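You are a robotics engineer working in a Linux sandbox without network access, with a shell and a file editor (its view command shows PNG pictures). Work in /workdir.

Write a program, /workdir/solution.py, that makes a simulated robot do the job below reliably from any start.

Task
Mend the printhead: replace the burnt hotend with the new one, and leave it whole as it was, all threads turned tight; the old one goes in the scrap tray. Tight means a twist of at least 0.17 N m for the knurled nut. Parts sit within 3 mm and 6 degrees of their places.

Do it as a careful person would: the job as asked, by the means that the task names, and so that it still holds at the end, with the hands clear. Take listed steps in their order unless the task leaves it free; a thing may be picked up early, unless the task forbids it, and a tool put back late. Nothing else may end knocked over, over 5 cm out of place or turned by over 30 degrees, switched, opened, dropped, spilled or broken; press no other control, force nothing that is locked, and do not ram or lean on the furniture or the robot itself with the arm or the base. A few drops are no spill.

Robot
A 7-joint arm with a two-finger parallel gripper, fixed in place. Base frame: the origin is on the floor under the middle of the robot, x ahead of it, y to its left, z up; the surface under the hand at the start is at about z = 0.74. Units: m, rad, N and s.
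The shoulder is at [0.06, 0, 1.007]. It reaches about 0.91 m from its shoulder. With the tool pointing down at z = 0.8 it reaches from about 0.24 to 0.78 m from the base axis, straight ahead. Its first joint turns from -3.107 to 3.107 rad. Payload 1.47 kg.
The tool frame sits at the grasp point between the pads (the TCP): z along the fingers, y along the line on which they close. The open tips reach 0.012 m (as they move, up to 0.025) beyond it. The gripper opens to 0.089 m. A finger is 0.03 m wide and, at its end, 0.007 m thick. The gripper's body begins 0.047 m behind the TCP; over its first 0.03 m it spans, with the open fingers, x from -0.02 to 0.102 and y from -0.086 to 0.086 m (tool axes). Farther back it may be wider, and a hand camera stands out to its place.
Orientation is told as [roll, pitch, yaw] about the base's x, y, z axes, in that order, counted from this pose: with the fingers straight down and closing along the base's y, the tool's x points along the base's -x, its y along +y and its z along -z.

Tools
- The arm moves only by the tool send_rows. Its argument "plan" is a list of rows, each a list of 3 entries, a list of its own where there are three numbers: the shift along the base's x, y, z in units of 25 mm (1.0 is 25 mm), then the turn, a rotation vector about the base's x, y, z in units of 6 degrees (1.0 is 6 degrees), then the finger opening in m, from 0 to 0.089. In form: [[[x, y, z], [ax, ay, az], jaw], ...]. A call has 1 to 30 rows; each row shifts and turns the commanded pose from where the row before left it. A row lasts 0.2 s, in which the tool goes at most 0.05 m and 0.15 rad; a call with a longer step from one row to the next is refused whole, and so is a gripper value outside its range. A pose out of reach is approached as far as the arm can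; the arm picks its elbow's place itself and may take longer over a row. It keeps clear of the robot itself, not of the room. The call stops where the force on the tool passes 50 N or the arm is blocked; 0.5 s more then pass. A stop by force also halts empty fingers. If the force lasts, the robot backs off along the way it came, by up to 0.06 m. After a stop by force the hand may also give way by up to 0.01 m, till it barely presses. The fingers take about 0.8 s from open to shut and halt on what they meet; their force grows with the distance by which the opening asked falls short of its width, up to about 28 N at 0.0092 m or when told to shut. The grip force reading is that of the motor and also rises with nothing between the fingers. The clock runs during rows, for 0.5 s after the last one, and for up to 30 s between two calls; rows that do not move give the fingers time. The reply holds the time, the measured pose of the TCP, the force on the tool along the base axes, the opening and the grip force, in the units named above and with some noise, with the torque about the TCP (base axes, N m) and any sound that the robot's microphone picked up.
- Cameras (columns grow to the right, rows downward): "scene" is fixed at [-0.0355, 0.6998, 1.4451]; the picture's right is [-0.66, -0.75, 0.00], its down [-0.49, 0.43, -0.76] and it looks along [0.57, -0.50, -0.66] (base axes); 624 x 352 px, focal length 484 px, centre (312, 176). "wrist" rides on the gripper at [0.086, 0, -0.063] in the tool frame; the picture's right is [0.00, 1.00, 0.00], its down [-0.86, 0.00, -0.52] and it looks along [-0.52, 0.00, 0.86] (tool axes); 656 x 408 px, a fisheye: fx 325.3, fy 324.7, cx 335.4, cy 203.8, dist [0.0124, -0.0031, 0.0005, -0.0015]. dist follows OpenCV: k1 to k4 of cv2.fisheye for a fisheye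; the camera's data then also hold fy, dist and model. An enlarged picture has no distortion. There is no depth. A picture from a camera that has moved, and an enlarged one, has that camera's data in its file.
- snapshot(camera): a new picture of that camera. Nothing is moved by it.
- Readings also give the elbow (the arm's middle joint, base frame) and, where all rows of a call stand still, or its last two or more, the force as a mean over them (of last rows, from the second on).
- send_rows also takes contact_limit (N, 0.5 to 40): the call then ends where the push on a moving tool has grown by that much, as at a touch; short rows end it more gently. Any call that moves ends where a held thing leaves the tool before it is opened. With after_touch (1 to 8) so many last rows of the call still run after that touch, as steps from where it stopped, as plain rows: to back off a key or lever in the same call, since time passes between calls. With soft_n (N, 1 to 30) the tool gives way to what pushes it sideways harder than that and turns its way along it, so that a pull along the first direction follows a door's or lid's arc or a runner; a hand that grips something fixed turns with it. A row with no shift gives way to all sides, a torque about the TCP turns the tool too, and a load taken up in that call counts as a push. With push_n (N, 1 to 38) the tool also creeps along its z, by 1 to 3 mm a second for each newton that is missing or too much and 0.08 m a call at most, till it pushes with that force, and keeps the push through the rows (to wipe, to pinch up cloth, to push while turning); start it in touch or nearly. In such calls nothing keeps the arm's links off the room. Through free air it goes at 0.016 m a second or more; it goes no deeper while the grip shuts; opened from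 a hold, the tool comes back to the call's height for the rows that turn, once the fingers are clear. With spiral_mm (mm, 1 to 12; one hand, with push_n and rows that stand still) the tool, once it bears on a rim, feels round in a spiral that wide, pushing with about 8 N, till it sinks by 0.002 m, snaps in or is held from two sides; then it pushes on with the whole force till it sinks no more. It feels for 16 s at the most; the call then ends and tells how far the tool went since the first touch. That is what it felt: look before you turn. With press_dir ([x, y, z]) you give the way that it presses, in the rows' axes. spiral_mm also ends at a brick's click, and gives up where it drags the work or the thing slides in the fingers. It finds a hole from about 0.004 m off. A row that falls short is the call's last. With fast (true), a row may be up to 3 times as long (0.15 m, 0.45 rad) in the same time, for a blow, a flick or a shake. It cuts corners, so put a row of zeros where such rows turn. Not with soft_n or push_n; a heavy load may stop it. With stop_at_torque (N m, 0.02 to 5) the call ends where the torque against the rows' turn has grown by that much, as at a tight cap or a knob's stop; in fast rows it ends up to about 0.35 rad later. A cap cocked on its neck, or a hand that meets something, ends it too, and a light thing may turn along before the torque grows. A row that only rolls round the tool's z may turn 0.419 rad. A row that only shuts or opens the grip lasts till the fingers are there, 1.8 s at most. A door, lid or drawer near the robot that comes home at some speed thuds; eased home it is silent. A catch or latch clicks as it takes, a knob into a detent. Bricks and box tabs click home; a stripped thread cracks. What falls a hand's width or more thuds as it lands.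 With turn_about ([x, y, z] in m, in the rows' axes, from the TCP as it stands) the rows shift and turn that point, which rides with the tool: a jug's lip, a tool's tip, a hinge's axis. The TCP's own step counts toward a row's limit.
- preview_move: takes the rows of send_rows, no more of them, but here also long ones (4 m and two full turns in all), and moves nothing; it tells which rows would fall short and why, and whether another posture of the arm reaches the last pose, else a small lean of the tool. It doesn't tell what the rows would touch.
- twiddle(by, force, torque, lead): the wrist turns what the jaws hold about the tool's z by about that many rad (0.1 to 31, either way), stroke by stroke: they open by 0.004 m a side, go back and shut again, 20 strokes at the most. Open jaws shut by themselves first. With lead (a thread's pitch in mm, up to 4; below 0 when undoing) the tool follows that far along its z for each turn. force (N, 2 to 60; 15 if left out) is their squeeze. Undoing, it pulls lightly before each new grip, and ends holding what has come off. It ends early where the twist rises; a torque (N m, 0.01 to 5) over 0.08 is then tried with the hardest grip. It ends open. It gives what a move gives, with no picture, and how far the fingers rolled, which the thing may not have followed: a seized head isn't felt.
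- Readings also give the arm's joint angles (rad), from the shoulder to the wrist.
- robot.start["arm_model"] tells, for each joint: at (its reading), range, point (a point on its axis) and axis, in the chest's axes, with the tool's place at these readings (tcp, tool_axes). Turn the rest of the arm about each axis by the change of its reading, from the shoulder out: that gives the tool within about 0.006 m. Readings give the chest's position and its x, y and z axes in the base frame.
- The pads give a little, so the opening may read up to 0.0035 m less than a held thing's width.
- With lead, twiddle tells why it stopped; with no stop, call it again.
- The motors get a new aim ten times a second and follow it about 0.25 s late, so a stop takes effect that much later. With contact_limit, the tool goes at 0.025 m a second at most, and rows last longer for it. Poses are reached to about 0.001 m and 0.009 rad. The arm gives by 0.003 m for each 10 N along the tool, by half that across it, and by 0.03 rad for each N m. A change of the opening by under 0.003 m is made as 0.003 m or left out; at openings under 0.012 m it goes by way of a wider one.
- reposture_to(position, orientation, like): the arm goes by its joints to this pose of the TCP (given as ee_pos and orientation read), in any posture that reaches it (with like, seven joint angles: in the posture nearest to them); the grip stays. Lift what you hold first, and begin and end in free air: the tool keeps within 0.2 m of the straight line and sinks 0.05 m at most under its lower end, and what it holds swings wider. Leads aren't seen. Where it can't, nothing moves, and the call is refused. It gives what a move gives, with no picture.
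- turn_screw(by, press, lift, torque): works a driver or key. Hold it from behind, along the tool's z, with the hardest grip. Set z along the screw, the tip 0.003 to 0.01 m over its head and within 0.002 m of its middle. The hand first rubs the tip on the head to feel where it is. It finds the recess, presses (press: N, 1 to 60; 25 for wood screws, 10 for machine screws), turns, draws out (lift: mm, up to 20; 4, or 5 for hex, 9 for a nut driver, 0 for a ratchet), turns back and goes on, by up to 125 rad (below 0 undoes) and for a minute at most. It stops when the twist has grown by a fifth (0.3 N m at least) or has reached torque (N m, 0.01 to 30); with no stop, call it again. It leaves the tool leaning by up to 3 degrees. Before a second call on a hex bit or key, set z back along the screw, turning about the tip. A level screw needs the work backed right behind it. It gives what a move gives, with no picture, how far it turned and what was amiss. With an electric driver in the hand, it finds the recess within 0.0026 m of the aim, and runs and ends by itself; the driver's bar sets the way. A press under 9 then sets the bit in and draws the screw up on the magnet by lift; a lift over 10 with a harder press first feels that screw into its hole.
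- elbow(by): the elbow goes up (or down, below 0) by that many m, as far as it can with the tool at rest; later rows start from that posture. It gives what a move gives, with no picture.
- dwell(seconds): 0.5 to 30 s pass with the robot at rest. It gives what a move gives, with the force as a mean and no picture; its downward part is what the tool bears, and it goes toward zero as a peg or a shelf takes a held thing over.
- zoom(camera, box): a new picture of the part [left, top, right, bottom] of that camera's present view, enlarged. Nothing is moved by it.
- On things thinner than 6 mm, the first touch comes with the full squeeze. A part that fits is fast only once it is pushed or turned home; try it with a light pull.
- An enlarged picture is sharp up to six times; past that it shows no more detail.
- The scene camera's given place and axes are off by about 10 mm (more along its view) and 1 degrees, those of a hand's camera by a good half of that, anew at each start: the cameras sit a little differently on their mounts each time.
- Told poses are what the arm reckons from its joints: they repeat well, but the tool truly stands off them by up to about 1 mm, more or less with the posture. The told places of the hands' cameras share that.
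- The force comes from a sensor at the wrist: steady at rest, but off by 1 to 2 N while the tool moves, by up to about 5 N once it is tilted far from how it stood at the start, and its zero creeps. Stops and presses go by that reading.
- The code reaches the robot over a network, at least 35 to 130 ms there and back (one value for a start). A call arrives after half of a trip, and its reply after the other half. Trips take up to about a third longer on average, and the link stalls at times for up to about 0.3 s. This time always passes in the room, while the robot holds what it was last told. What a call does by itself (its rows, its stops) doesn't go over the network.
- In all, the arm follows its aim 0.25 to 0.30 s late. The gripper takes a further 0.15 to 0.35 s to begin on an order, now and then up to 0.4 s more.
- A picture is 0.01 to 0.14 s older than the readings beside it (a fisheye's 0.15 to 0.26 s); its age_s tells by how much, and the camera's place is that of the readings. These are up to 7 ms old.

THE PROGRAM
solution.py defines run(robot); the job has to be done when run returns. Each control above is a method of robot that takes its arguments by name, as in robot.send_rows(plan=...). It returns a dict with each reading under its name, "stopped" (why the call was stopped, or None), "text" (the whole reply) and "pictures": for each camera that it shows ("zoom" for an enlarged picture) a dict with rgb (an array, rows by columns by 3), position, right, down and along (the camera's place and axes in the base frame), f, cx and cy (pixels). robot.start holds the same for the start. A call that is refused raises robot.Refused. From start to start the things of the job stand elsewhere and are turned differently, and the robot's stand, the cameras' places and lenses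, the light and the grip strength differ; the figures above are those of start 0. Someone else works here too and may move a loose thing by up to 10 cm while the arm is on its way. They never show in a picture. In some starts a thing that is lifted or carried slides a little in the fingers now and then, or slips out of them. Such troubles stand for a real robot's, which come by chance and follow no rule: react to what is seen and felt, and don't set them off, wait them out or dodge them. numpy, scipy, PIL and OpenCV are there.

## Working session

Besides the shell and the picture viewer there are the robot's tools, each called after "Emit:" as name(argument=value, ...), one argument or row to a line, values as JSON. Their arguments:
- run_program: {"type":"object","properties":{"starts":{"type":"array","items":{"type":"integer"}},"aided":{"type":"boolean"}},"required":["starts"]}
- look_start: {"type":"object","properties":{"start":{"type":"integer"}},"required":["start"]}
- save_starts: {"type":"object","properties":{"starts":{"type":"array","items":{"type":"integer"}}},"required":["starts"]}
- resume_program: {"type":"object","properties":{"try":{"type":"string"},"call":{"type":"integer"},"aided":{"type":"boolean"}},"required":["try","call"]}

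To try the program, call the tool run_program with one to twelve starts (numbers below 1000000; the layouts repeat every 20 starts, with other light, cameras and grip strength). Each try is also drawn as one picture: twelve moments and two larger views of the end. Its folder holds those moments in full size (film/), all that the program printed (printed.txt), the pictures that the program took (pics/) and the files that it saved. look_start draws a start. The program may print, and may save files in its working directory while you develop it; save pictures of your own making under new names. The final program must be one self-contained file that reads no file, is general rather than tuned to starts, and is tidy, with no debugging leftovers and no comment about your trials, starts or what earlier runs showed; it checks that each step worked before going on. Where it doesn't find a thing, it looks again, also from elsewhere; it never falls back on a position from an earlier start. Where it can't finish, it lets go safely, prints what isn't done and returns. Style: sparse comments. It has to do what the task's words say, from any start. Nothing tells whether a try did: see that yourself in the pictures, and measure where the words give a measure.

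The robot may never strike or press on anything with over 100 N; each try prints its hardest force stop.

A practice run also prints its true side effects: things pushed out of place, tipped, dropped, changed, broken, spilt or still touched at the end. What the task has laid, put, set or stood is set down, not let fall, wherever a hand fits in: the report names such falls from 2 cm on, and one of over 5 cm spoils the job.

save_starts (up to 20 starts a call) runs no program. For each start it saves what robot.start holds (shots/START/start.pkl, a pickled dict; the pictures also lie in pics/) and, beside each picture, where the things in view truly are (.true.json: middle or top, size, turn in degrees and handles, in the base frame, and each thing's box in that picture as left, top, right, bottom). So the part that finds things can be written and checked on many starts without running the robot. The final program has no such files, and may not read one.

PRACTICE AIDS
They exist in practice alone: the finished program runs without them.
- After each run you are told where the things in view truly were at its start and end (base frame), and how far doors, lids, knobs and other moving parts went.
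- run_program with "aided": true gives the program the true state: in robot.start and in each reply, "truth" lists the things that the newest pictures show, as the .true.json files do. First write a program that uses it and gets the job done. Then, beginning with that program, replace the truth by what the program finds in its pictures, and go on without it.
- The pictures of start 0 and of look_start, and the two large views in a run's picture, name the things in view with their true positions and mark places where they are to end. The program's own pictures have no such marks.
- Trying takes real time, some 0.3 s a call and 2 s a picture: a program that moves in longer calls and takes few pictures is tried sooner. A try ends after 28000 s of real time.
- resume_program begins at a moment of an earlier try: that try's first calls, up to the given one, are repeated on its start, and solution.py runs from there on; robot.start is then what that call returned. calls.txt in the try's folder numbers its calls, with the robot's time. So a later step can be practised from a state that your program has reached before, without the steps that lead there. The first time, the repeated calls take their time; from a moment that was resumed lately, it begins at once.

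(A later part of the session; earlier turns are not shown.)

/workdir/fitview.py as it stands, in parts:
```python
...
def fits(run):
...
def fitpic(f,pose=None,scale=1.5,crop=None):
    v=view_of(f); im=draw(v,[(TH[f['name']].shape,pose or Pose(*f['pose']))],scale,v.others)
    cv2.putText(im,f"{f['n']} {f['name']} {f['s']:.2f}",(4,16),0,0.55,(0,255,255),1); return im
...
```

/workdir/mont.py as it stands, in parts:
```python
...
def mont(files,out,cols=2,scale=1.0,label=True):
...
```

```bash
cd /workdir; ls; ls runs/045_start59 | head -30
```

```text
build.py
cal0.pkl
dev.py
dev0.py
dev1.py
drop.py
dv.py
e1.py
e10.py
e11.py
e2.py
e3.py
e4.py
e5.py
e6.py
e7.py
e8.py
e9.py
ed.py
fitview.py
full.py
mont.py
pics
rep.py
runs
seed.txt
shots
solution.py
src
src_v1
start0
summ.py
t1.py
t10.py
t11.py
t12.py
t13.py
t14.py
t15.py
t16.py
t17.py
t18.py
t19.py
t2.py
t20.py
t21.py
t22.py
t23.py
t24.py
t25.py
t26.py
t27.py
t28.py
t29.py
t3.py
t30.py
t4.py
t5.py
t6.py
t7.py
t8.py
t9.py
vt.py
calls.txt
drop_00.pkl
drop_01.pkl
drop_02.pkl
film
film.png
fits.pkl
log.txt
map1.png
map6.png
pics
printed.txt
solution.py
state_1.pkl
state_10.pkl
state_11.pkl
state_12.pkl
state_13.pkl
state_2.pkl
state_3.pkl
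state_4.pkl
state_5.pkl
state_6.pkl
state_7.pkl
state_8.pkl
state_9.pkl
```

```bash
cd /workdir; wc -l src/*.py; cat fitview.py; cat build.py
```

```text
  127 src/arm.py
  105 src/bench.py
  188 src/geometry.py
   29 src/head.py
  632 src/job.py
   16 src/main.py
  127 src/shapes.py
  121 src/things.py
  335 src/vision.py
 1680 total
from vt import *
def things_by_name():
    n,c,f,cl,b,nw,tr=make_things()
    d={t.name:t for t in [*n,c,f,cl,b,nw,tr]}; d['nut']=n[0]; d['fixture']=Thing('fixture',fixture_shape(),1); d['head']=Thing('head',printhead_shape([*n,c,cl]),1); return d
TH=things_by_name()
def fits(run):
    out=[]
    with open(f'/workdir/runs/{run}/fits.pkl','rb') as f:
        while True:
            try: out.append(pickle.load(f))
            except EOFError: break
    zs=sorted(glob.glob(f'/workdir/runs/{run}/pics/*zoom.png'),key=lambda p:int(os.path.basename(p).split('_')[0]))
    js=[json.load(open(p[:-4]+'.json')) for p in zs]
    keys=np.array([[*j['position'],j['cx']/1e3,j['cy']/1e3,j['f']/1e3] for j in js])
    ns=sorted({f['n'] for f in out})
    for f in out:
        if 'key' in f: f['path']=zs[np.linalg.norm(keys-np.array(f['key'])/[1,1,1,1e3,1e3,1e3],axis=1).argmin()]
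        else: f['path']=zs[ns.index(f['n'])]
    return out
def loadpic(p):
    j=json.load(open(p[:-4]+'.json')); j['rgb']=cv2.imread(p)[...,::-1]; return j
def view_of(f):
    m=nominal(); m.told=Pose(*f['told']); m.pose=Pose(*f['mount']); m.cast=f['cast']
    v=View(loadpic(f['path']),m,f['tcp'],f['w']); v.others=[(TH[n].shape,Pose(p,R)) for n,p,R in f['others']]; return v
def fitpic(f,pose=None,scale=1.5,crop=None):
    v=view_of(f); im=draw(v,[(TH[f['name']].shape,pose or Pose(*f['pose']))],scale,v.others)
    cv2.putText(im,f"{f['n']} {f['name']} {f['s']:.2f}",(4,16),0,0.55,(0,255,255),1); return im
if __name__=='__main__':
    F=[f for f in fits(sys.argv[1]) if str(f['n']) in sys.argv[3:]]
    mont([fitpic(f,scale=float(sys.argv[2])) for f in F],'/tmp/fit.png',2)
import sys,os
MODS=['head','geometry','shapes','vision','things','bench','arm','job','main']
src='\n\n'.join(open(f'/workdir/src/{n}.py').read().rstrip()+'\n' for n in MODS if os.path.exists(f'/workdir/src/{n}.py'))
for f in sys.argv[1:]: src+='\n\n'+open(f).read()
open('/workdir/solution.py','w').write(src)
compile(src,'solution.py','exec')
```

```bash
cd /workdir; python3 - <<'E'
from fitview import *
F=fits('045_start59')
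N=[f for f in F if 'new' in f['name']]
for f in N: print(f['n'],f['name'],round(f['s'],2),np.round(f['pose'][0],4),np.round(np.array(f['pose'][1])[:,1],2),np.round(np.array(f['pose'][1])[:,2],2))
B=[f for f in F if 'burnt' in f['name']][:2]
for f in B: print(f['n'],f['name'],round(f['s'],2),np.round(f['pose'][0],4),np.round(np.array(f['pose'][1])[:,1],2))
mont([fitpic(f,scale=1.0) for f in B[:1]+N[-3:]],'/tmp/fit.png',2)
E
```

```text
336 new hotend 0.49 [ 0.7233 -0.2164  0.751 ] [-1.    0.08 -0.  ] [-0. -0.  1.]
348 new hotend 0.58 [ 0.718  -0.2129  0.7501] [-1.   -0.02  0.  ] [0.   0.01 1.  ]
365 new hotend 0.91 [ 0.6855 -0.2514  0.7512] [-0.84 -0.55 -0.  ] [-0. -0.  1.]
368 new hotend 0.89 [ 0.6855 -0.2512  0.7511] [-0.84 -0.55 -0.01] [-0. -0.  1.]
379 new hotend 0.88 [0.6577 0.0205 0.789 ] [ 1.    0.01 -0.  ] [ 0. -0.  1.]
389 new hotend 0.88 [0.6578 0.0198 0.7694] [1.   0.02 0.  ] [-0.   -0.06  1.  ]
309 burnt hotend 0.85 [0.6572 0.02   0.7691] [1.   0.01 0.  ]
311 burnt hotend 0.88 [0.6572 0.0203 0.7691] [1.   0.01 0.  ]
```

View /tmp/fit.png

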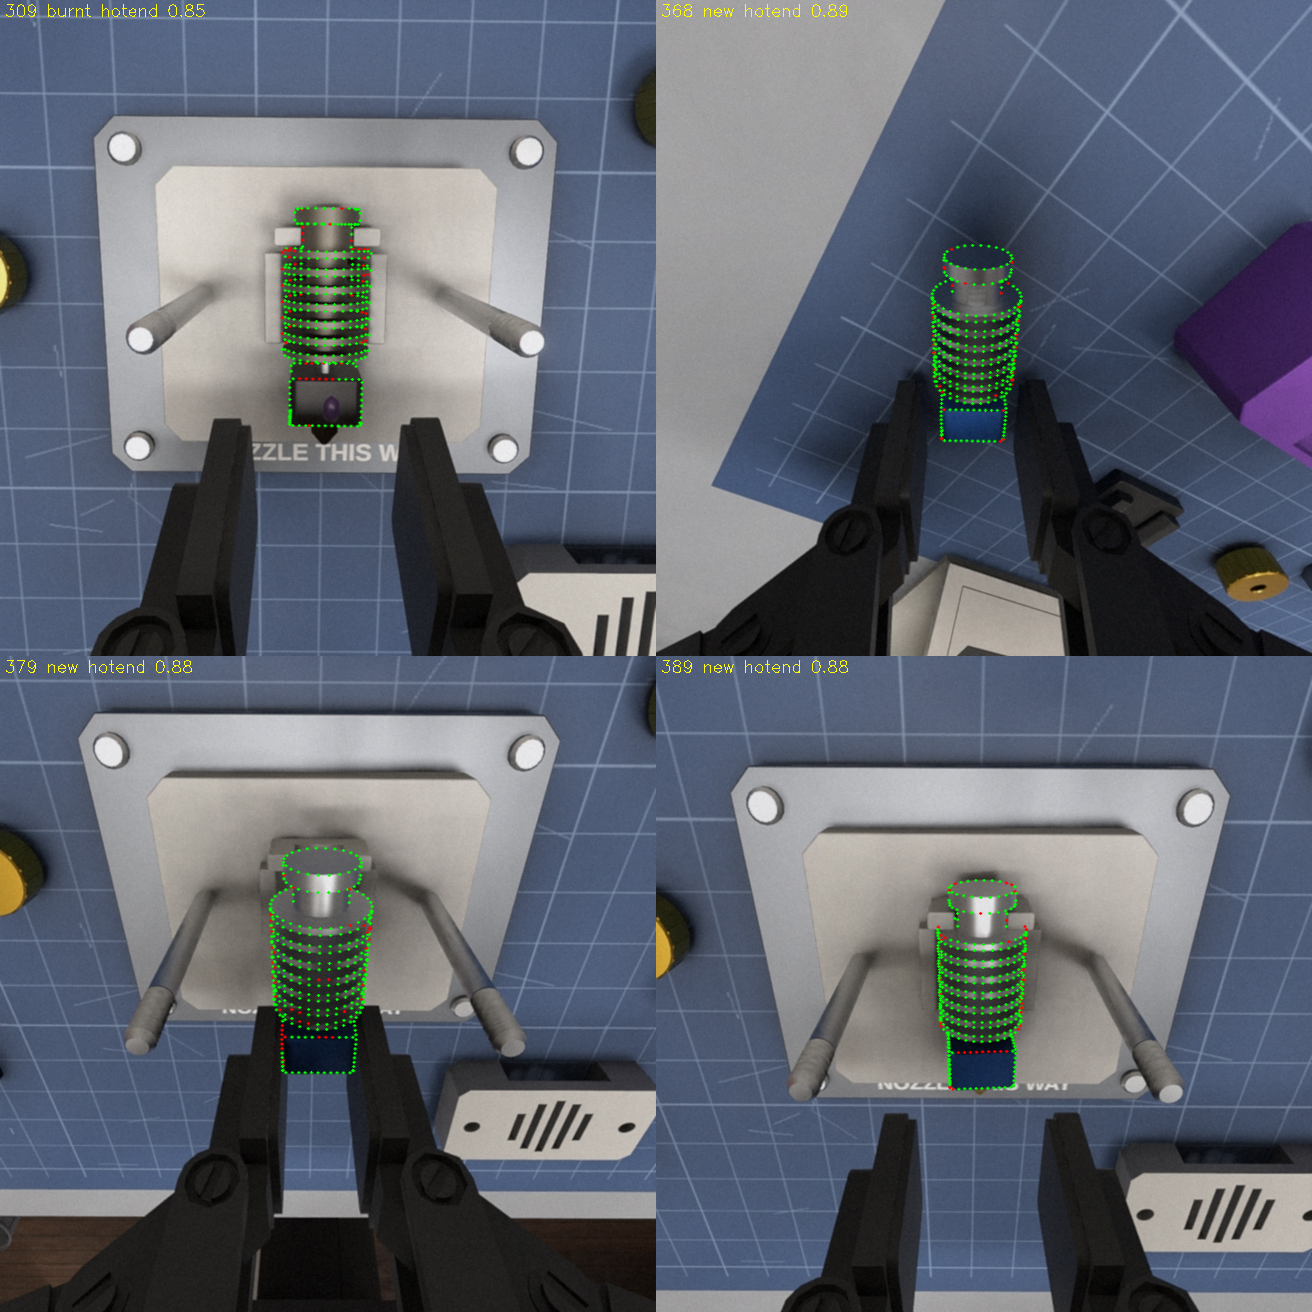

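```bash
cd /workdir; python3 build.py; wc solution.py; cat src/head.py src/bench.py src/arm.py src/main.py
```

```text
 1696  9475 77503 solution.py
"""Replaces the printhead's burnt hotend. Things are found by fitting edge models to the pictures."""
from collections import deque
from contextlib import suppress
from functools import cached_property, lru_cache
from itertools import product

import cv2
import numpy as np
from scipy import ndimage
from scipy.spatial import ConvexHull
from scipy.spatial.transform import Rotation

PI = np.pi
MM = 0.001
DEG = PI / 180
TABLE = 0.74
X, Y, Z = np.eye(3)


class Unfinished(Exception):
    """The job cannot go on."""


class Setback(Exception):
    """A step failed and may be tried again."""


class Blocked(Setback):
    """The arm did not get where it was sent."""
# The bench

CELL = 2 * MM
LEAFLET_SLOPE, LEAFLET_TOP, CLUTTER_TOP = 2.8, 0.275, 0.012


def patch(x0, x1, y0, y1, z, step):
    xs, ys = (np.linspace(a, b, int((b - a) / step) + 2) for a, b in ((x0, x1), (y0, y1)))
    return np.array([(x, y, z) for x in xs for y in ys])


@lru_cache(maxsize=None)
def finger_points(opening):
    """The undersides of the fingers, in the tool's axes."""
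    boxes = [(pts.min(0), pts.max(0)) for pts in finger_shape(opening).hulls]
    return np.concatenate([patch(a[0], b[0], a[1], b[1], b[2], 3.5 * MM) for a, b in boxes])


@lru_cache(maxsize=None)
def body_points(opening):
    """The undersides of the gripper's body and its camera, in the tool's axes."""
    half = opening / 2 + 0.042
    return np.r_[patch(-0.02, 0.02, -half, half, -0.047, 5 * MM), patch(0.02, 0.102, -0.025, 0.025, -0.047, 5 * MM),
                 patch(-0.04, 0.07, -0.05, 0.05, -0.077, 10 * MM), patch(-0.06, -0.04, -0.02, 0.02, -0.095, 10 * MM),
                 level(circle(0.06), -0.16)]


def hand_points(tool, opening):
    """The gripper's body and the wrist, whose housing bulges toward the robot, in base axes."""
    back = -at(yaw=azimuth(tool.p))(X)
    wrist = [tool(level(circle(r), z)) + (r - 0.05) * back for r, z in ((0.07, -0.2), (0.085, -0.247))]
    return np.concatenate([tool(body_points(opening)), *wrist])


def box_points(shape):
    """Points on the faces of the box round a shape."""
    low, high = shape.corners.min(0), shape.corners.max(0)
    pts = np.array(list(product(*(np.linspace(a, b, int((b - a) / (5 * MM)) + 2) for a, b in zip(low, high)))))
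    return pts[((pts == low) | (pts == high)).any(1)]


def grow(cells, by):
    return cv2.dilate(cells, cv2.getStructuringElement(cv2.MORPH_ELLIPSE, (2 * round(by / CELL) + 1,) * 2))


class Bench:
    """Where the mat is bare and how high everything else stands, on cells in the fixture's axes."""

    def __init__(self, frame, views, bodies):
        self.frame = frame * at(-0.46, -0.3)
        v, u = np.mgrid[0:0.64:CELL, 0:0.92:CELL]
        self.cells = self.frame(np.stack([u, v, 0 * u], -1))
        mat = sum(view.sample(view.colours["mat"], view.project(self.cells)) > 0.5 for view in views) > 0
        known = grow(self.relief(bodies), 6 * MM) > 0
        labels, _ = ndimage.label(ndimage.binary_opening(mat, iterations=2) | known)
        region = np.isin(labels, labels[known])
        self.bare = mat & region
        self.clutter = ndimage.binary_fill_holes(region) & ~region
        hull = cv2.convexHull(np.argwhere(region.T).astype(np.int32))
        self.off_mat = ndimage.distance_transform_edt(cv2.fillConvexPoly(np.ones(u.shape, np.uint8), hull, 0)) * CELL
        # Whatever lies behind the mat is taken for the leaflet, which leans back.
        seen = ndimage.binary_erosion(region.any(0), iterations=20)
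        foot = np.interp(u[0], u[0, seen], (v * region).max(0)[seen])
        self.leaflet = ((v - ndimage.grey_closing(foot, 45)) * LEAFLET_SLOPE).clip(0, LEAFLET_TOP)

    def index(self, pts):
        return np.round(self.frame.inv(pts)[..., :2] / CELL).astype(np.int32)

    def read(self, cells, pts):
        ij = self.index(pts)
        return cells[ij[..., 1].clip(0, cells.shape[0] - 1), ij[..., 0].clip(0, cells.shape[1] - 1)]

    def relief(self, bodies, shorter=1.0):
        """The heights of the bodies' solids, or of those that are shorter than that."""
        tops = np.zeros(self.cells.shape[:2], np.float32)
        hulls = [pose(pts) for shape, pose in bodies for pts in shape.hulls if np.ptp(pts[:, 2]) < shorter]
        for pts in sorted(hulls, key=lambda pts: pts[:, 2].max()):
            cv2.fillConvexPoly(tops, cv2.convexHull(self.index(pts)), float(pts[:, 2].max() - TABLE))
        return tops

    def heights(self, bodies, give=0.0):
        """The leaflet is taken to stand back by give."""
        clutter = ndimage.binary_opening(self.clutter, np.ones((6, 6)))
        tops = np.maximum(self.relief(bodies), np.maximum(self.leaflet - give * LEAFLET_SLOPE, clutter * CLUTTER_TOP))
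        return tops.astype(np.float32) + TABLE

    def headroom(self, heights, pts):
        return (pts[:, 2] - self.read(heights, pts)).min()

    def room(self, bodies):
        """Each cell's distance from anything that is not bare mat."""
        return ndimage.distance_transform_edt(self.bare & (self.relief(bodies) == 0)) * CELL

    def seen(self, view, bodies):
        """The cells on which the picture shows mat, and those on which it shows neither mat nor a known body."""
        px = view.project(self.cells)
        shown = view.inside(px, 6) & ~view.sample(view.silhouette(bodies), px)
        mat = view.sample(view.colours["mat"], px) > 0.5
        return shown & mat, ndimage.binary_opening(shown & ~mat, iterations=2)

    def update(self, view, bodies):
        mat, other = self.seen(view, bodies)
        taken, freed = other & self.bare, mat & (self.clutter | ndimage.binary_fill_holes(self.bare))
        self.bare = self.bare & ~taken | freed
        self.clutter = (self.clutter | taken) & ~freed & (grow(self.relief(bodies), 4 * MM) == 0)
# The arm

WRIST_RANGE = 2.75
ARM_LENGTH, HAND_LENGTH, WRIST_OFFSET = 0.649, 0.247, 0.076


def heading(tool):
    return Pose(R=tool.R @ DOWN).yaw


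def wrist_angle(tool):
    """About where the last joint stands when the elbow is up."""
    return wrap(azimuth(tool.p) - heading(tool) - PI)


def leans_far(tool):
    return tool.R[2, 2] > -0.8


def leg(start, goal, step):
    """Poses from the start to the goal, turning the way that the last joint allows."""
    turn = wrap(heading(goal) - heading(start))
    wrist = wrist_angle(start) + wrap(azimuth(goal.p) - azimuth(start.p)) - turn
    if abs(wrist) > PI and abs(turn) > 0.2:
        turn += 2 * PI * np.sign(wrist)
    shift, lean = goal.p - start.p, rotvec(rot(z=-turn) @ goal.R @ start.R.T)
    n = int(max(np.linalg.norm(shift) / step, (abs(turn) + np.linalg.norm(lean)) / 0.14)) + 1
    return [Pose(start.p + shift * k, rot(z=turn * k) @ rot(*lean * k) @ start.R) for k in np.arange(1, n + 1) / n]


class Arm:
    """Keeps the commanded pose (aim) and the last readings."""

    def __init__(self, robot):
        self.robot, self.now = robot, robot.start
        self.aim, self.jaw = self.pose, min(0.089, self.width)
        self.mount = Mount(robot.start["pictures"]["wrist"], self.pose)
        self.lens = View(robot.start["pictures"]["wrist"])
        self.shoulder = np.array(robot.start["chest position"]) + robot.start["arm_model"]["point"][1]

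    @property
    def pose(self):
        return Pose(self.now["ee_pos"], Rotation.from_euler("xyz", self.now["orientation"]).as_matrix() @ DOWN)

    @property
    def width(self):
        return self.now["gripper_width"]

    @property
    def stopped(self):
        return self.now["stopped"] or ""

    @property
    def askew(self):
        """How far the elbow has drifted to the side, which takes room from the wrist."""
        return abs(self.now["joint angles"][2])

    def reaches(self, tool):
        d = self.shoulder - tool((0, 0, -HAND_LENGTH))
        along = d @ tool.R[:, 2]
        stretch = np.hypot(np.sqrt(d @ d - along ** 2) - WRIST_OFFSET, along)
        # The hand can lean far only across the arm.
        least, most = (0.9, 2.3) if leans_far(tool) else (0, WRIST_RANGE)
        return (0.16 < stretch < ARM_LENGTH - 0.012 and np.hypot(*tool.p[:2]) > 0.28
                and least <= abs(wrist_angle(tool)) < most)

    def call(self, name, **args):
        """Runs one of the robot's own motions."""
        self.now = getattr(self.robot, name)(**args)
        self.aim = self.pose

    def line(self, goal, step):
        """Poses from the aim to the goal. The hand takes on and gives up a steep lean on the spot."""
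        stops = [self.aim, goal]
        if np.linalg.norm(self.aim.to(goal)[3:]) > 0.5:
            stops[1:1] = [hand(*tool.p, heading(tool)) for tool in stops if leans_far(tool)]
        return [tool for a, b in zip(stops, stops[1:]) for tool in leg(a, b, step)]

    def follow(self, poses, hold=0, **limits):
        """True if the tool went all the way."""
        poses = poses + poses[-1:] * hold
        for k in range(0, len(poses), 30):
            part = poses[k:k + 30]
            steps = [a.to(b) for a, b in zip([self.aim] + part, part)]
            plan = [[(d[:3] / 0.025).tolist(), (d[3:] / (6 * DEG)).tolist(), float(self.jaw)] for d in steps]
            self.now = self.robot.send_rows(plan=plan, **limits)
            if self.stopped or "out of reach" in self.now["text"]:
                self.aim = self.pose
                return False
            self.aim = part[-1]
        return True

    def move(self, goal, step=0.02, hold=0, **limits):
        return self.follow(self.line(goal, step), hold, **limits)

    def lift(self, dz, step=0.01, **limits):
        return self.move(self.aim.raised(dz), step, **limits)

    def roll(self, angle, step=0.4, **limits):
        n = int(abs(angle) / step) + 1
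        return self.follow([self.aim * at(yaw=angle * k / n) for k in range(1, n + 1)], **limits)

    def set_jaw(self, opening):
        if opening != self.jaw:
            self.jaw = opening
            self.follow([self.aim])

    def settle(self, goal, within=0.25 * MM):
        """Shifts the aim until the measured pose is level with the goal."""
        for gain in (0.8, 0.6, 0.6, 0.5, 0.5):
            miss = self.pose.to(goal)
            if np.hypot(*miss[:2]) < within and abs(miss[2]) < MM and np.linalg.norm(miss[3:]) < within / 0.03:
                break
            self.move(self.aim.moved(miss * gain))

    def view(self, reply):
        return View(next(iter(reply["pictures"].values())), self.mount, self.now["ee_pos"], self.width)

    def snapshot(self):
        return self.view(self.robot.snapshot(camera="wrist"))

    def zoom(self, point, radius):
        camera, lens = self.pose * self.mount.pose, self.lens
        half = np.clip(lens.pic["f"] * radius / np.linalg.norm(point - camera.p), 40, lens.h / 2 - 1)
        x, y = lens.project(point, camera).clip(half, (lens.w - half, lens.h - half))
        box = [int(v) for v in (x - half, y - half, x + half, y + half)]
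        return self.view(self.robot.zoom(camera="wrist", box=box))
def run(robot):
    job = Job(robot)
    steps = [("find the printhead", job.get_bearings)]
    steps += [(f"take off the {p.name}", job.take_off, p) for p in (*job.nuts, job.cover, job.fan, job.clamp)]
    steps += [("put the burnt hotend in the scrap tray", job.discard, job.burnt)]
    steps += [(f"fit the {p.name}", job.mount, p) for p in (job.new, job.clamp, job.fan, job.cover)]
    steps += [(f"screw the {nut.name} on tight", job.screw_on, nut) for nut in job.nuts]
    try:
        while steps:
            job.persist(*steps[0][1:])
            steps.pop(0)
        print("The hotend is replaced and both nuts are tight.")
    except Unfinished as trouble:
        print(f"Stopped: {trouble}. Not done: {'; '.join(step[0] for step in steps)}.")
    with suppress(robot.Refused):
        job.withdraw()
```

```bash
cd /workdir; sed -n 1,330p src/job.py
```

```text
# The job

ON_STUD = (0.2 * MM, 0.2 * MM, 3 * MM, 0.003, 0.003, 0.001)
IN_HAND = (4 * MM, 0.6 * MM, 3 * MM, 0.005, 0.06, 0.01)
NUT_IN_HAND = (0.2 * MM, 0.3 * MM, 3 * MM, 0.001, 0.001, 0.001)
SEATED = (3 * MM, 3 * MM, 3 * MM, 0.05, 0.05, 0.05)
CRADLED = (3 * MM, 3 * MM, 3 * MM, 0.02, 0.3, 0.05)
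NEARLY = (MM, MM, MM, 0.01, 0.01, 0.01)
SURE, PLAIN, CERTAIN = 0.5, 0.6, 0.7
HOVER, ROOMY, THREAD, PITCH = 35 * MM, 15 * MM, 6.2 * MM, MM
SNUG, TIGHT, LEAST_TIGHT = 0.16, 0.28, 0.21
LOOKOUTS = ((0.08, -0.04, 0), (-0.08, -0.04, -180), (0, -0.1, -90), (0.12, -0.1, -150), (-0.12, -0.1, -30))
NUDGES = np.array([(0, 0, 0), (0, 0, 0), (0, 1, 0), (0, -1, 0), (1, 0, 0), (-1, 0, 0)]) * MM


class Job:
    def __init__(self, robot):
        self.robot, self.arm = robot, Arm(robot)
        self.nuts, self.cover, self.fan, self.clamp, self.burnt, self.new, self.tray = make_things()
        self.fixture = Thing("fixture", fixture_shape(), 1)
        self.things = [self.fixture, *self.nuts, self.cover, self.fan, self.clamp, self.burnt, self.new, self.tray]
        self.bench = self.held = self.grip = self.in_hand = None
        self.tried_places = []

    def persist(self, step, *args):
        """Begins a step again after a setback, with less liking for the grip that was used."""
        for _ in range(8):
            try:
                return step(*args)
            except (Setback, self.robot.Refused, ValueError) as setback:
                reason = setback
                if self.grip:
                    self.grip.cost += 10
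        raise Unfinished(reason)

    def bodies(self, *but):
        return [(t.shape, t.pose) for t in self.things if t.pose and t is not self.held and t not in but]

    def load(self):
        return [(self.held.shape, self.arm.pose * self.in_hand)] if self.held else []

    def seat(self, thing):
        return self.fixture.pose * thing.seat

    def over(self, x, y, z, yaw):
        return self.fixture.pose * hand(x, y, z, yaw * DEG)

    # Moving

    def fits(self, tool, opening, heights, margin=4 * MM):
        """Whether the hand can stand there with that opening."""
        opening = round(opening, 3)
        return (self.arm.reaches(tool) and self.bench.headroom(heights, tool(finger_points(opening))) > 0.5 * MM
                and self.bench.headroom(heights, hand_points(tool, opening)) > margin)

    def travel(self, goal, opening=None):
        """Up, across and down to the goal, as low as the things on the way allow."""
        arm, opening = self.arm, None if self.held else opening
        if arm.askew > 0.8:
            arm.call("elbow", by=0.15)
            self.check_hold()
        if arm.askew > 1.5 and not leans_far(arm.aim):
            with suppress(self.robot.Refused):
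                self.swing_to(self.over(0, -0.12, 0.32, -90))
        widths = {round(w, 3) for w in (arm.width, opening or arm.width)}
        points = [finger_points(w) for w in widths]
        if self.held:
            points.append(self.in_hand(box_points(self.held.shape)))
        points, heights = np.concatenate(points), grow(self.bench.heights(self.bodies()), 6 * MM)
        way = [arm.aim] + arm.line(Pose((*goal.p[:2], arm.aim.p[2]), goal.R), 0.015)
        gaps = [self.bench.headroom(heights, np.r_[tool(points), hand_points(tool, max(widths))]) for tool in way]
        need = arm.aim.p[2] - np.array(gaps) + 8 * MM
        ramp = np.linspace(arm.aim.p[2], goal.p[2], len(way))
        if self.held:
            ramp[1:-1] = ramp.min()
        need = np.maximum(need, ramp)
        k = np.arange(len(way))
        need = (need - 0.012 * (np.abs(k[:, None] - k) - 1).clip(0)).max(1)
        went = need[0] < arm.aim.p[2] + MM or arm.lift(need[0] - arm.aim.p[2])
        arm.jaw = opening or arm.jaw
        went = went and arm.follow([tool.raised(z - tool.p[2]) for tool, z in zip(way, need)][1:], hold=1)
        if went and arm.aim.p[2] > goal.p[2] + MM:
            went = arm.move(goal, 0.01, hold=1, contact_limit=8)
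        if np.linalg.norm(arm.pose.p - arm.aim.p) > 1.5 * MM:
            arm.aim = arm.pose
        self.check_hold()
        if not went:
            raise Blocked(f"the arm was stopped on its way: {arm.stopped or 'out of reach'}")

    # Finding

    def look(self, point=None, radius=None):
        """A hand picture, enlarged about the point if one is given."""
        view = self.arm.snapshot() if point is None else self.arm.zoom(point, radius)
        view.blind += self.load()
        return view

    def find_printhead(self):
        shape = printhead_shape([*self.nuts, self.cover, self.clamp])
        places = grid(0.85, 6 * MM) + (0, 0, TABLE)
        places = places[np.abs(np.hypot(places[:, 0], places[:, 1]) - 0.55) < 0.3]

        def candidates(view):
            found = hunt(view, shape, places, np.arange(24) * 15 * DEG)[:1]
            # Of its two like sides, the nozzle's is the one toward the robot.
            return [(score, pose if pose.R[:, 1] @ pose.p > 0 else pose.turned(PI)) for score, pose in found]

        def lookouts():
            seen = [c for pic in self.robot.start["pictures"].values() for c in candidates(View(pic))]
            for _, pose in sorted(seen, key=lambda c: -c[0]):
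                yield pose * hand(-0.02, -0.12, 0.29)
            for angle in np.array((30, 60, 0, -30, -60, 90)) * DEG:
                yield at(yaw=angle) * hand(0.42, 0, TABLE + 0.33, -PI / 2)

        for tool in lookouts():
            try:
                self.swing_to(tool)
            except self.robot.Refused:
                continue
            for score, pose in candidates(self.arm.snapshot()):
                if score > 0.12:
                    self.fixture.pose = pose
                    return shape
        raise Unfinished("the printhead was not found")

    def swing_to(self, tool):
        """Goes to a high pose with the elbow up, which leaves the wrist free to turn."""
        arm = self.arm
        if arm.aim.p[2] < TABLE + 0.32:
            arm.lift(TABLE + 0.32 - arm.aim.p[2], 0.03)
        arm.call("reposture_to", position=tool.p.tolist(), orientation=[0, 0, float(heading(tool))],
                 like=[float(azimuth(tool.p)), 0, 0, 1.9, 0, 1.4, float(wrist_angle(tool))])
        arm.aim = tool
        arm.move(tool, hold=1)

    def get_bearings(self):
        """Finds the fixture, the hand camera's true place, the tray, the new hotend and the free mat."""
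        arm, shape = self.arm, self.find_printhead()
        surveys = []
        for x, y, yaw in LOOKOUTS[:2]:
            arm.move(self.over(x, y, 0.27, yaw), 0.03, hold=2)
            surveys.append(arm.snapshot())
        arm.mount.cast = np.mean([view.mat_colour[:2] for view in surveys], 0) - MAT_CHROMA
        self.bench = Bench(self.fixture.pose, surveys, [(shape, self.fixture.pose)])
        views = []
        for x, y, yaw in ((0, 0, -180), (0, -0.02, -90), (0.03, -0.04, 0), (-0.02, 0.01, 0)):
            self.travel(self.over(x, y, 0.14, yaw))
            views.append(arm.zoom(self.fixture.pose((0, 0, 0.03)), 0.1))
        support, self.fixture.pose = fit_mount(views, shape, self.fixture.pose)
        if support < 0.7:
            raise Setback("the printhead could not be made out from close by")
        for part in (*self.nuts, self.cover, self.fan, self.clamp, self.burnt):
            part.pose = self.seat(part)
        bench, free = self.bench, self.bench.relief(self.bodies()) == 0
        for thing in (self.tray, self.new):
            places = bench.cells[::2, ::2][(free & (bench.off_mat < thing.shape.radius))[::2, ::2]] + thing.resting().p
            found = [f for view in surveys for f in hunt(view, thing.shape, places, thing.yaws)]
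            thing.pose = max([(0.05, None), *found], key=lambda f: f[0])[1]
            thing.last = self.fixture.pose
        self.bench = Bench(self.fixture.pose, surveys, self.bodies())

    def sight(self, thing, guess, reach=10 * MM):
        """The thing's pose from a close picture, or None if it is not about there."""
        shape, others = thing.shape, self.bodies(thing)
        view = self.look(guess(shape.middle), max(0.07, shape.radius + 0.025))
        turns = (0,) if thing in self.nuts and abs(guess.R[2, 2]) > 0.9 else np.arange(-9, 10, 3) * DEG
        shifts = grid(30 * MM, 1.2 * MM) if thing is self.tray else grid(reach, 0.8 * MM)
        pose, _ = best_shift(view, shape, [guess.turned(a) for a in turns], shifts, others)
        pose = slide([view], shape, pose, others)
        return pose if view.support(shape, refine([view], shape, pose, NEARLY, others), others) > PLAIN else None

    def best_grip(self, thing, pose):
        """The cheapest grip with room; only as a last resort may the hand brush the leaflet."""
        tiers = [(extra, self.bench.heights(self.bodies(thing), give), margin) for extra, give, margin in
                 ((0, 0, ROOMY), (20, 0, 4 * MM), (150, 4 * MM, 4 * MM), (250, 9 * MM, 4 * MM))]
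        options = [(grip.cost + extra, grip, room)
                   for grip in thing.grips if grip.suits(pose) for extra, *room in tiers]
        return next((grip for _, grip, room in sorted(options, key=lambda o: o[0])
                     if self.fits(grip.tool(pose), grip.opening, *room)), None)

    def inspect(self, thing, guess):
        """Goes over the guessed place and looks. True if the thing is there."""
        thing.pose, grip = guess, self.best_grip(thing, guess)
        try:
            if grip:
                self.grip = grip
                self.travel(grip.tool(guess, HOVER), grip.opening)
            else:
                self.travel(self.lookout(guess.p, 0.13))
        finally:
            thing.lose(guess)
        thing.pose = self.sight(thing, guess)
        if thing.pose:
            thing.searched.clear()
        return thing.pose is not None

    def lookout(self, point, height, turn=0.0):
        """A pose from which the hand camera shows that point."""
        for back in sorted(np.arange(-0.1, 0.3, 0.02), key=abs):
            tool = at(*point[:2], 0, azimuth(point)) * hand(-back, 0, TABLE + height, turn - PI / 2)
            if self.arm.reaches(tool):
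                break
        return tool.raised(max(0, 0.02 - self.bench.headroom(self.bench.leaflet + TABLE, hand_points(tool, 0.089))))

    def locate(self, thing):
        """Leaves the hand over the thing, its pose fresh. Looks further afield if it has gone."""
        if thing.pose and self.inspect(thing, thing.pose):
            return
        doubtful = [(0, None)]
        for place in self.leads(thing):
            with suppress(Blocked):
                support, pose = self.recognise(thing, place)
                if support < CERTAIN:
                    doubtful.append((support, pose))
                elif self.inspect(thing, pose):
                    return
        support, pose = max(doubtful, key=lambda fit: fit[0])
        if support < SURE or not self.inspect(thing, pose):
            raise Setback(f"the {thing.name} was not found")

    def leads(self, thing):
        """From one lookout after another, the two likeliest places that have not been searched lately."""
        bench, last = self.bench, thing.last(thing.shape.middle)
        tops = bench.cells + (bench.relief(self.bodies(), STUD_LENGTH) + 8 * MM)[..., None] * Z

        def distance(place):
            return np.linalg.norm((tops - place)[..., :2], axis=2)

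        hunch = 0.4 * np.exp(-distance(last) / 0.04) + 0.2 * np.exp(-distance(self.fixture.pose.p) / 0.04)
        within = (bench.off_mat < thing.shape.radius) & (bench.leaflet == 0) & (np.abs(distance(0) - 0.56) < 0.28)
        tools = [self.lookout(last, 0.22)] + [self.over(x, y, 0.27, yaw) for x, y, yaw in LOOKOUTS]
        for tool in filter(self.arm.reaches, tools):
            self.travel(tool, 0.089)
            clues = ndimage.gaussian_filter(self.clues(thing, tops) * within, thing.shape.radius / 2.5 / CELL)
            for _ in range(2):
                scores = (hunch + clues * np.exp(-distance(last) / (0.15 + 0.1 * len(thing.searched)))) * within
                for place in thing.searched:
                    scores[distance(place) < 0.035] = 0
                thing.searched.append(tops.reshape(-1, 3)[scores.argmax()])
                yield thing.searched[-1]

    def clues(self, thing, tops):
        """For each cell, whether a new picture shows the thing's colour there, plus whether something lies there."""
        bench, view, bodies, colour = self.bench, self.look(), self.bodies(), thing.shape.colour
        alike = view.silhouette([(shape, pose) for shape, pose in bodies if colour in shape.spots])
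        own = view.sample(view.colours[colour] * ~alike, view.project(tops))
        return own + (bench.seen(view, bodies)[1] & (bench.bare | bench.clutter))

    def recognise(self, thing, place):
        """The support and the pose of the thing, however it lies, from two pictures of that place."""
        views = []
        for turn in (-0.7, 0.7):
            self.travel(self.lookout(place, max(0.14, place[2] - TABLE + 0.11), turn))
            views.append(self.look(place, max(0.08, thing.shape.radius + 0.035)))
        bench, others = self.bench, self.bodies()
        floor = TABLE - grow(-bench.relief(others, STUD_LENGTH), 4 * MM)
        seats = [self.seat(thing).raised(THREAD * (thing in self.nuts))] if thing.seat else []
        support, pose = identify(views, thing, place, lambda pts: pts[..., 2] - bench.read(floor, pts), others, seats)
        for view in views:
            bench.update(view, others + [(thing.shape, pose)] * int(support > SURE))
        return support, pose and min(thing.twins(pose), key=lambda twin: np.linalg.norm(twin.to(thing.last)[3:]))

    # Taking hold

    def approach(self, thing):
        """Brings the open fingers round the thing."""
        arm = self.arm
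        self.locate(thing)
        grip = self.best_grip(thing, thing.pose)
        if not grip:
            raise Setback(f"the fingers have no room at the {thing.name}")
        goal, self.grip = grip.tool(thing.pose), grip
        if np.abs(arm.aim.to(goal)[3:]).max() > 0.2 or abs(arm.jaw - grip.opening) > MM:
            self.travel(grip.tool(thing.pose, HOVER), grip.opening)
        arm.move(grip.tool(thing.pose, HOVER - 8 * MM))
        if not arm.move(goal, 5 * MM, hold=1, contact_limit=6):
            self.misgrip(thing, f"the fingers met something at the {thing.name}")
        pose = self.sight(thing, thing.pose, 4 * MM)
        if not pose or np.linalg.norm(pose.p - thing.pose.p) > 2.5 * MM:
            raise Setback(f"the {thing.name} has moved")
        thing.pose = pose
        arm.settle(grip.tool(pose))

    def misgrip(self, thing, reason):
        """Backs away, so that the thing is looked at anew."""
        self.arm.set_jaw(self.grip.opening)
        self.arm.move(self.grip.tool(thing.pose, HOVER), 0.01)
        thing.lose(thing.pose)
        raise Setback(reason)

    def pick(self, thing):
        arm = self.arm
        self.approach(thing)
        arm.set_jaw(0)
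        if abs(arm.width - self.grip.width) > 3 * MM:
            self.misgrip(thing, f"the {thing.name} was not gripped well")
        x, _, z = arm.pose.inv(thing.pose.p)
        self.held, self.in_hand = thing, Pose((x, self.grip.pose.inv.p[1], z), self.grip.pose.inv.R)
        arm.lift(6 * MM, 2 * MM)
        self.check_hold()

    def fetch(self, part):
        """Takes the part as its seat needs it, after laying it out anew as often as that takes."""
        for _ in range(7):
            if self.held:
                self.park()
            self.pick(part)
            if self.grip.use == "seat" and self.grip.squared(part.pose).tilt < 4 * DEG:
                return
        raise Setback(f"the {part.name} could not be taken the right way up")

    def check_hold(self):
        thing = self.held
        if thing and ("left the tool" in self.arm.stopped or self.arm.width < self.grip.width - 4 * MM):
            self.held, self.tried_places = None, []
            thing.lose(self.arm.pose * self.in_hand)
            raise Setback(f"the {thing.name} slipped out of the fingers")

    def regard(self):
        """Measures how the held thing sits in the fingers."""
        shape, guess = self.held.shape, self.arm.pose * self.in_hand
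        view = self.arm.zoom(guess(shape.middle), max(0.06, shape.radius + 0.015))
        tool, pivot = view.tool, at(z=18 * MM)
        tilts, shifts, spread = range(-12, 13, 3), grid(7 * MM, 0.7 * MM)[:, (0, 2, 1)], IN_HAND
        if self.held in self.nuts:
            # A nut is too small to tell its distance, so it is taken to slide straight down.
            tilts, shifts, spread = (0,), shifts[shifts[:, 0] == 0], NUT_IN_HAND
        poses = [tool * pivot * Pose(R=rot(y=a * DEG)) * pivot.inv * self.in_hand for a in tilts]
        pose, _ = best_shift(view, shape, poses, shifts @ tool.R.T, self.bodies())
        pose = refine([view], shape, pose, spread, self.bodies(), tool.R)
```

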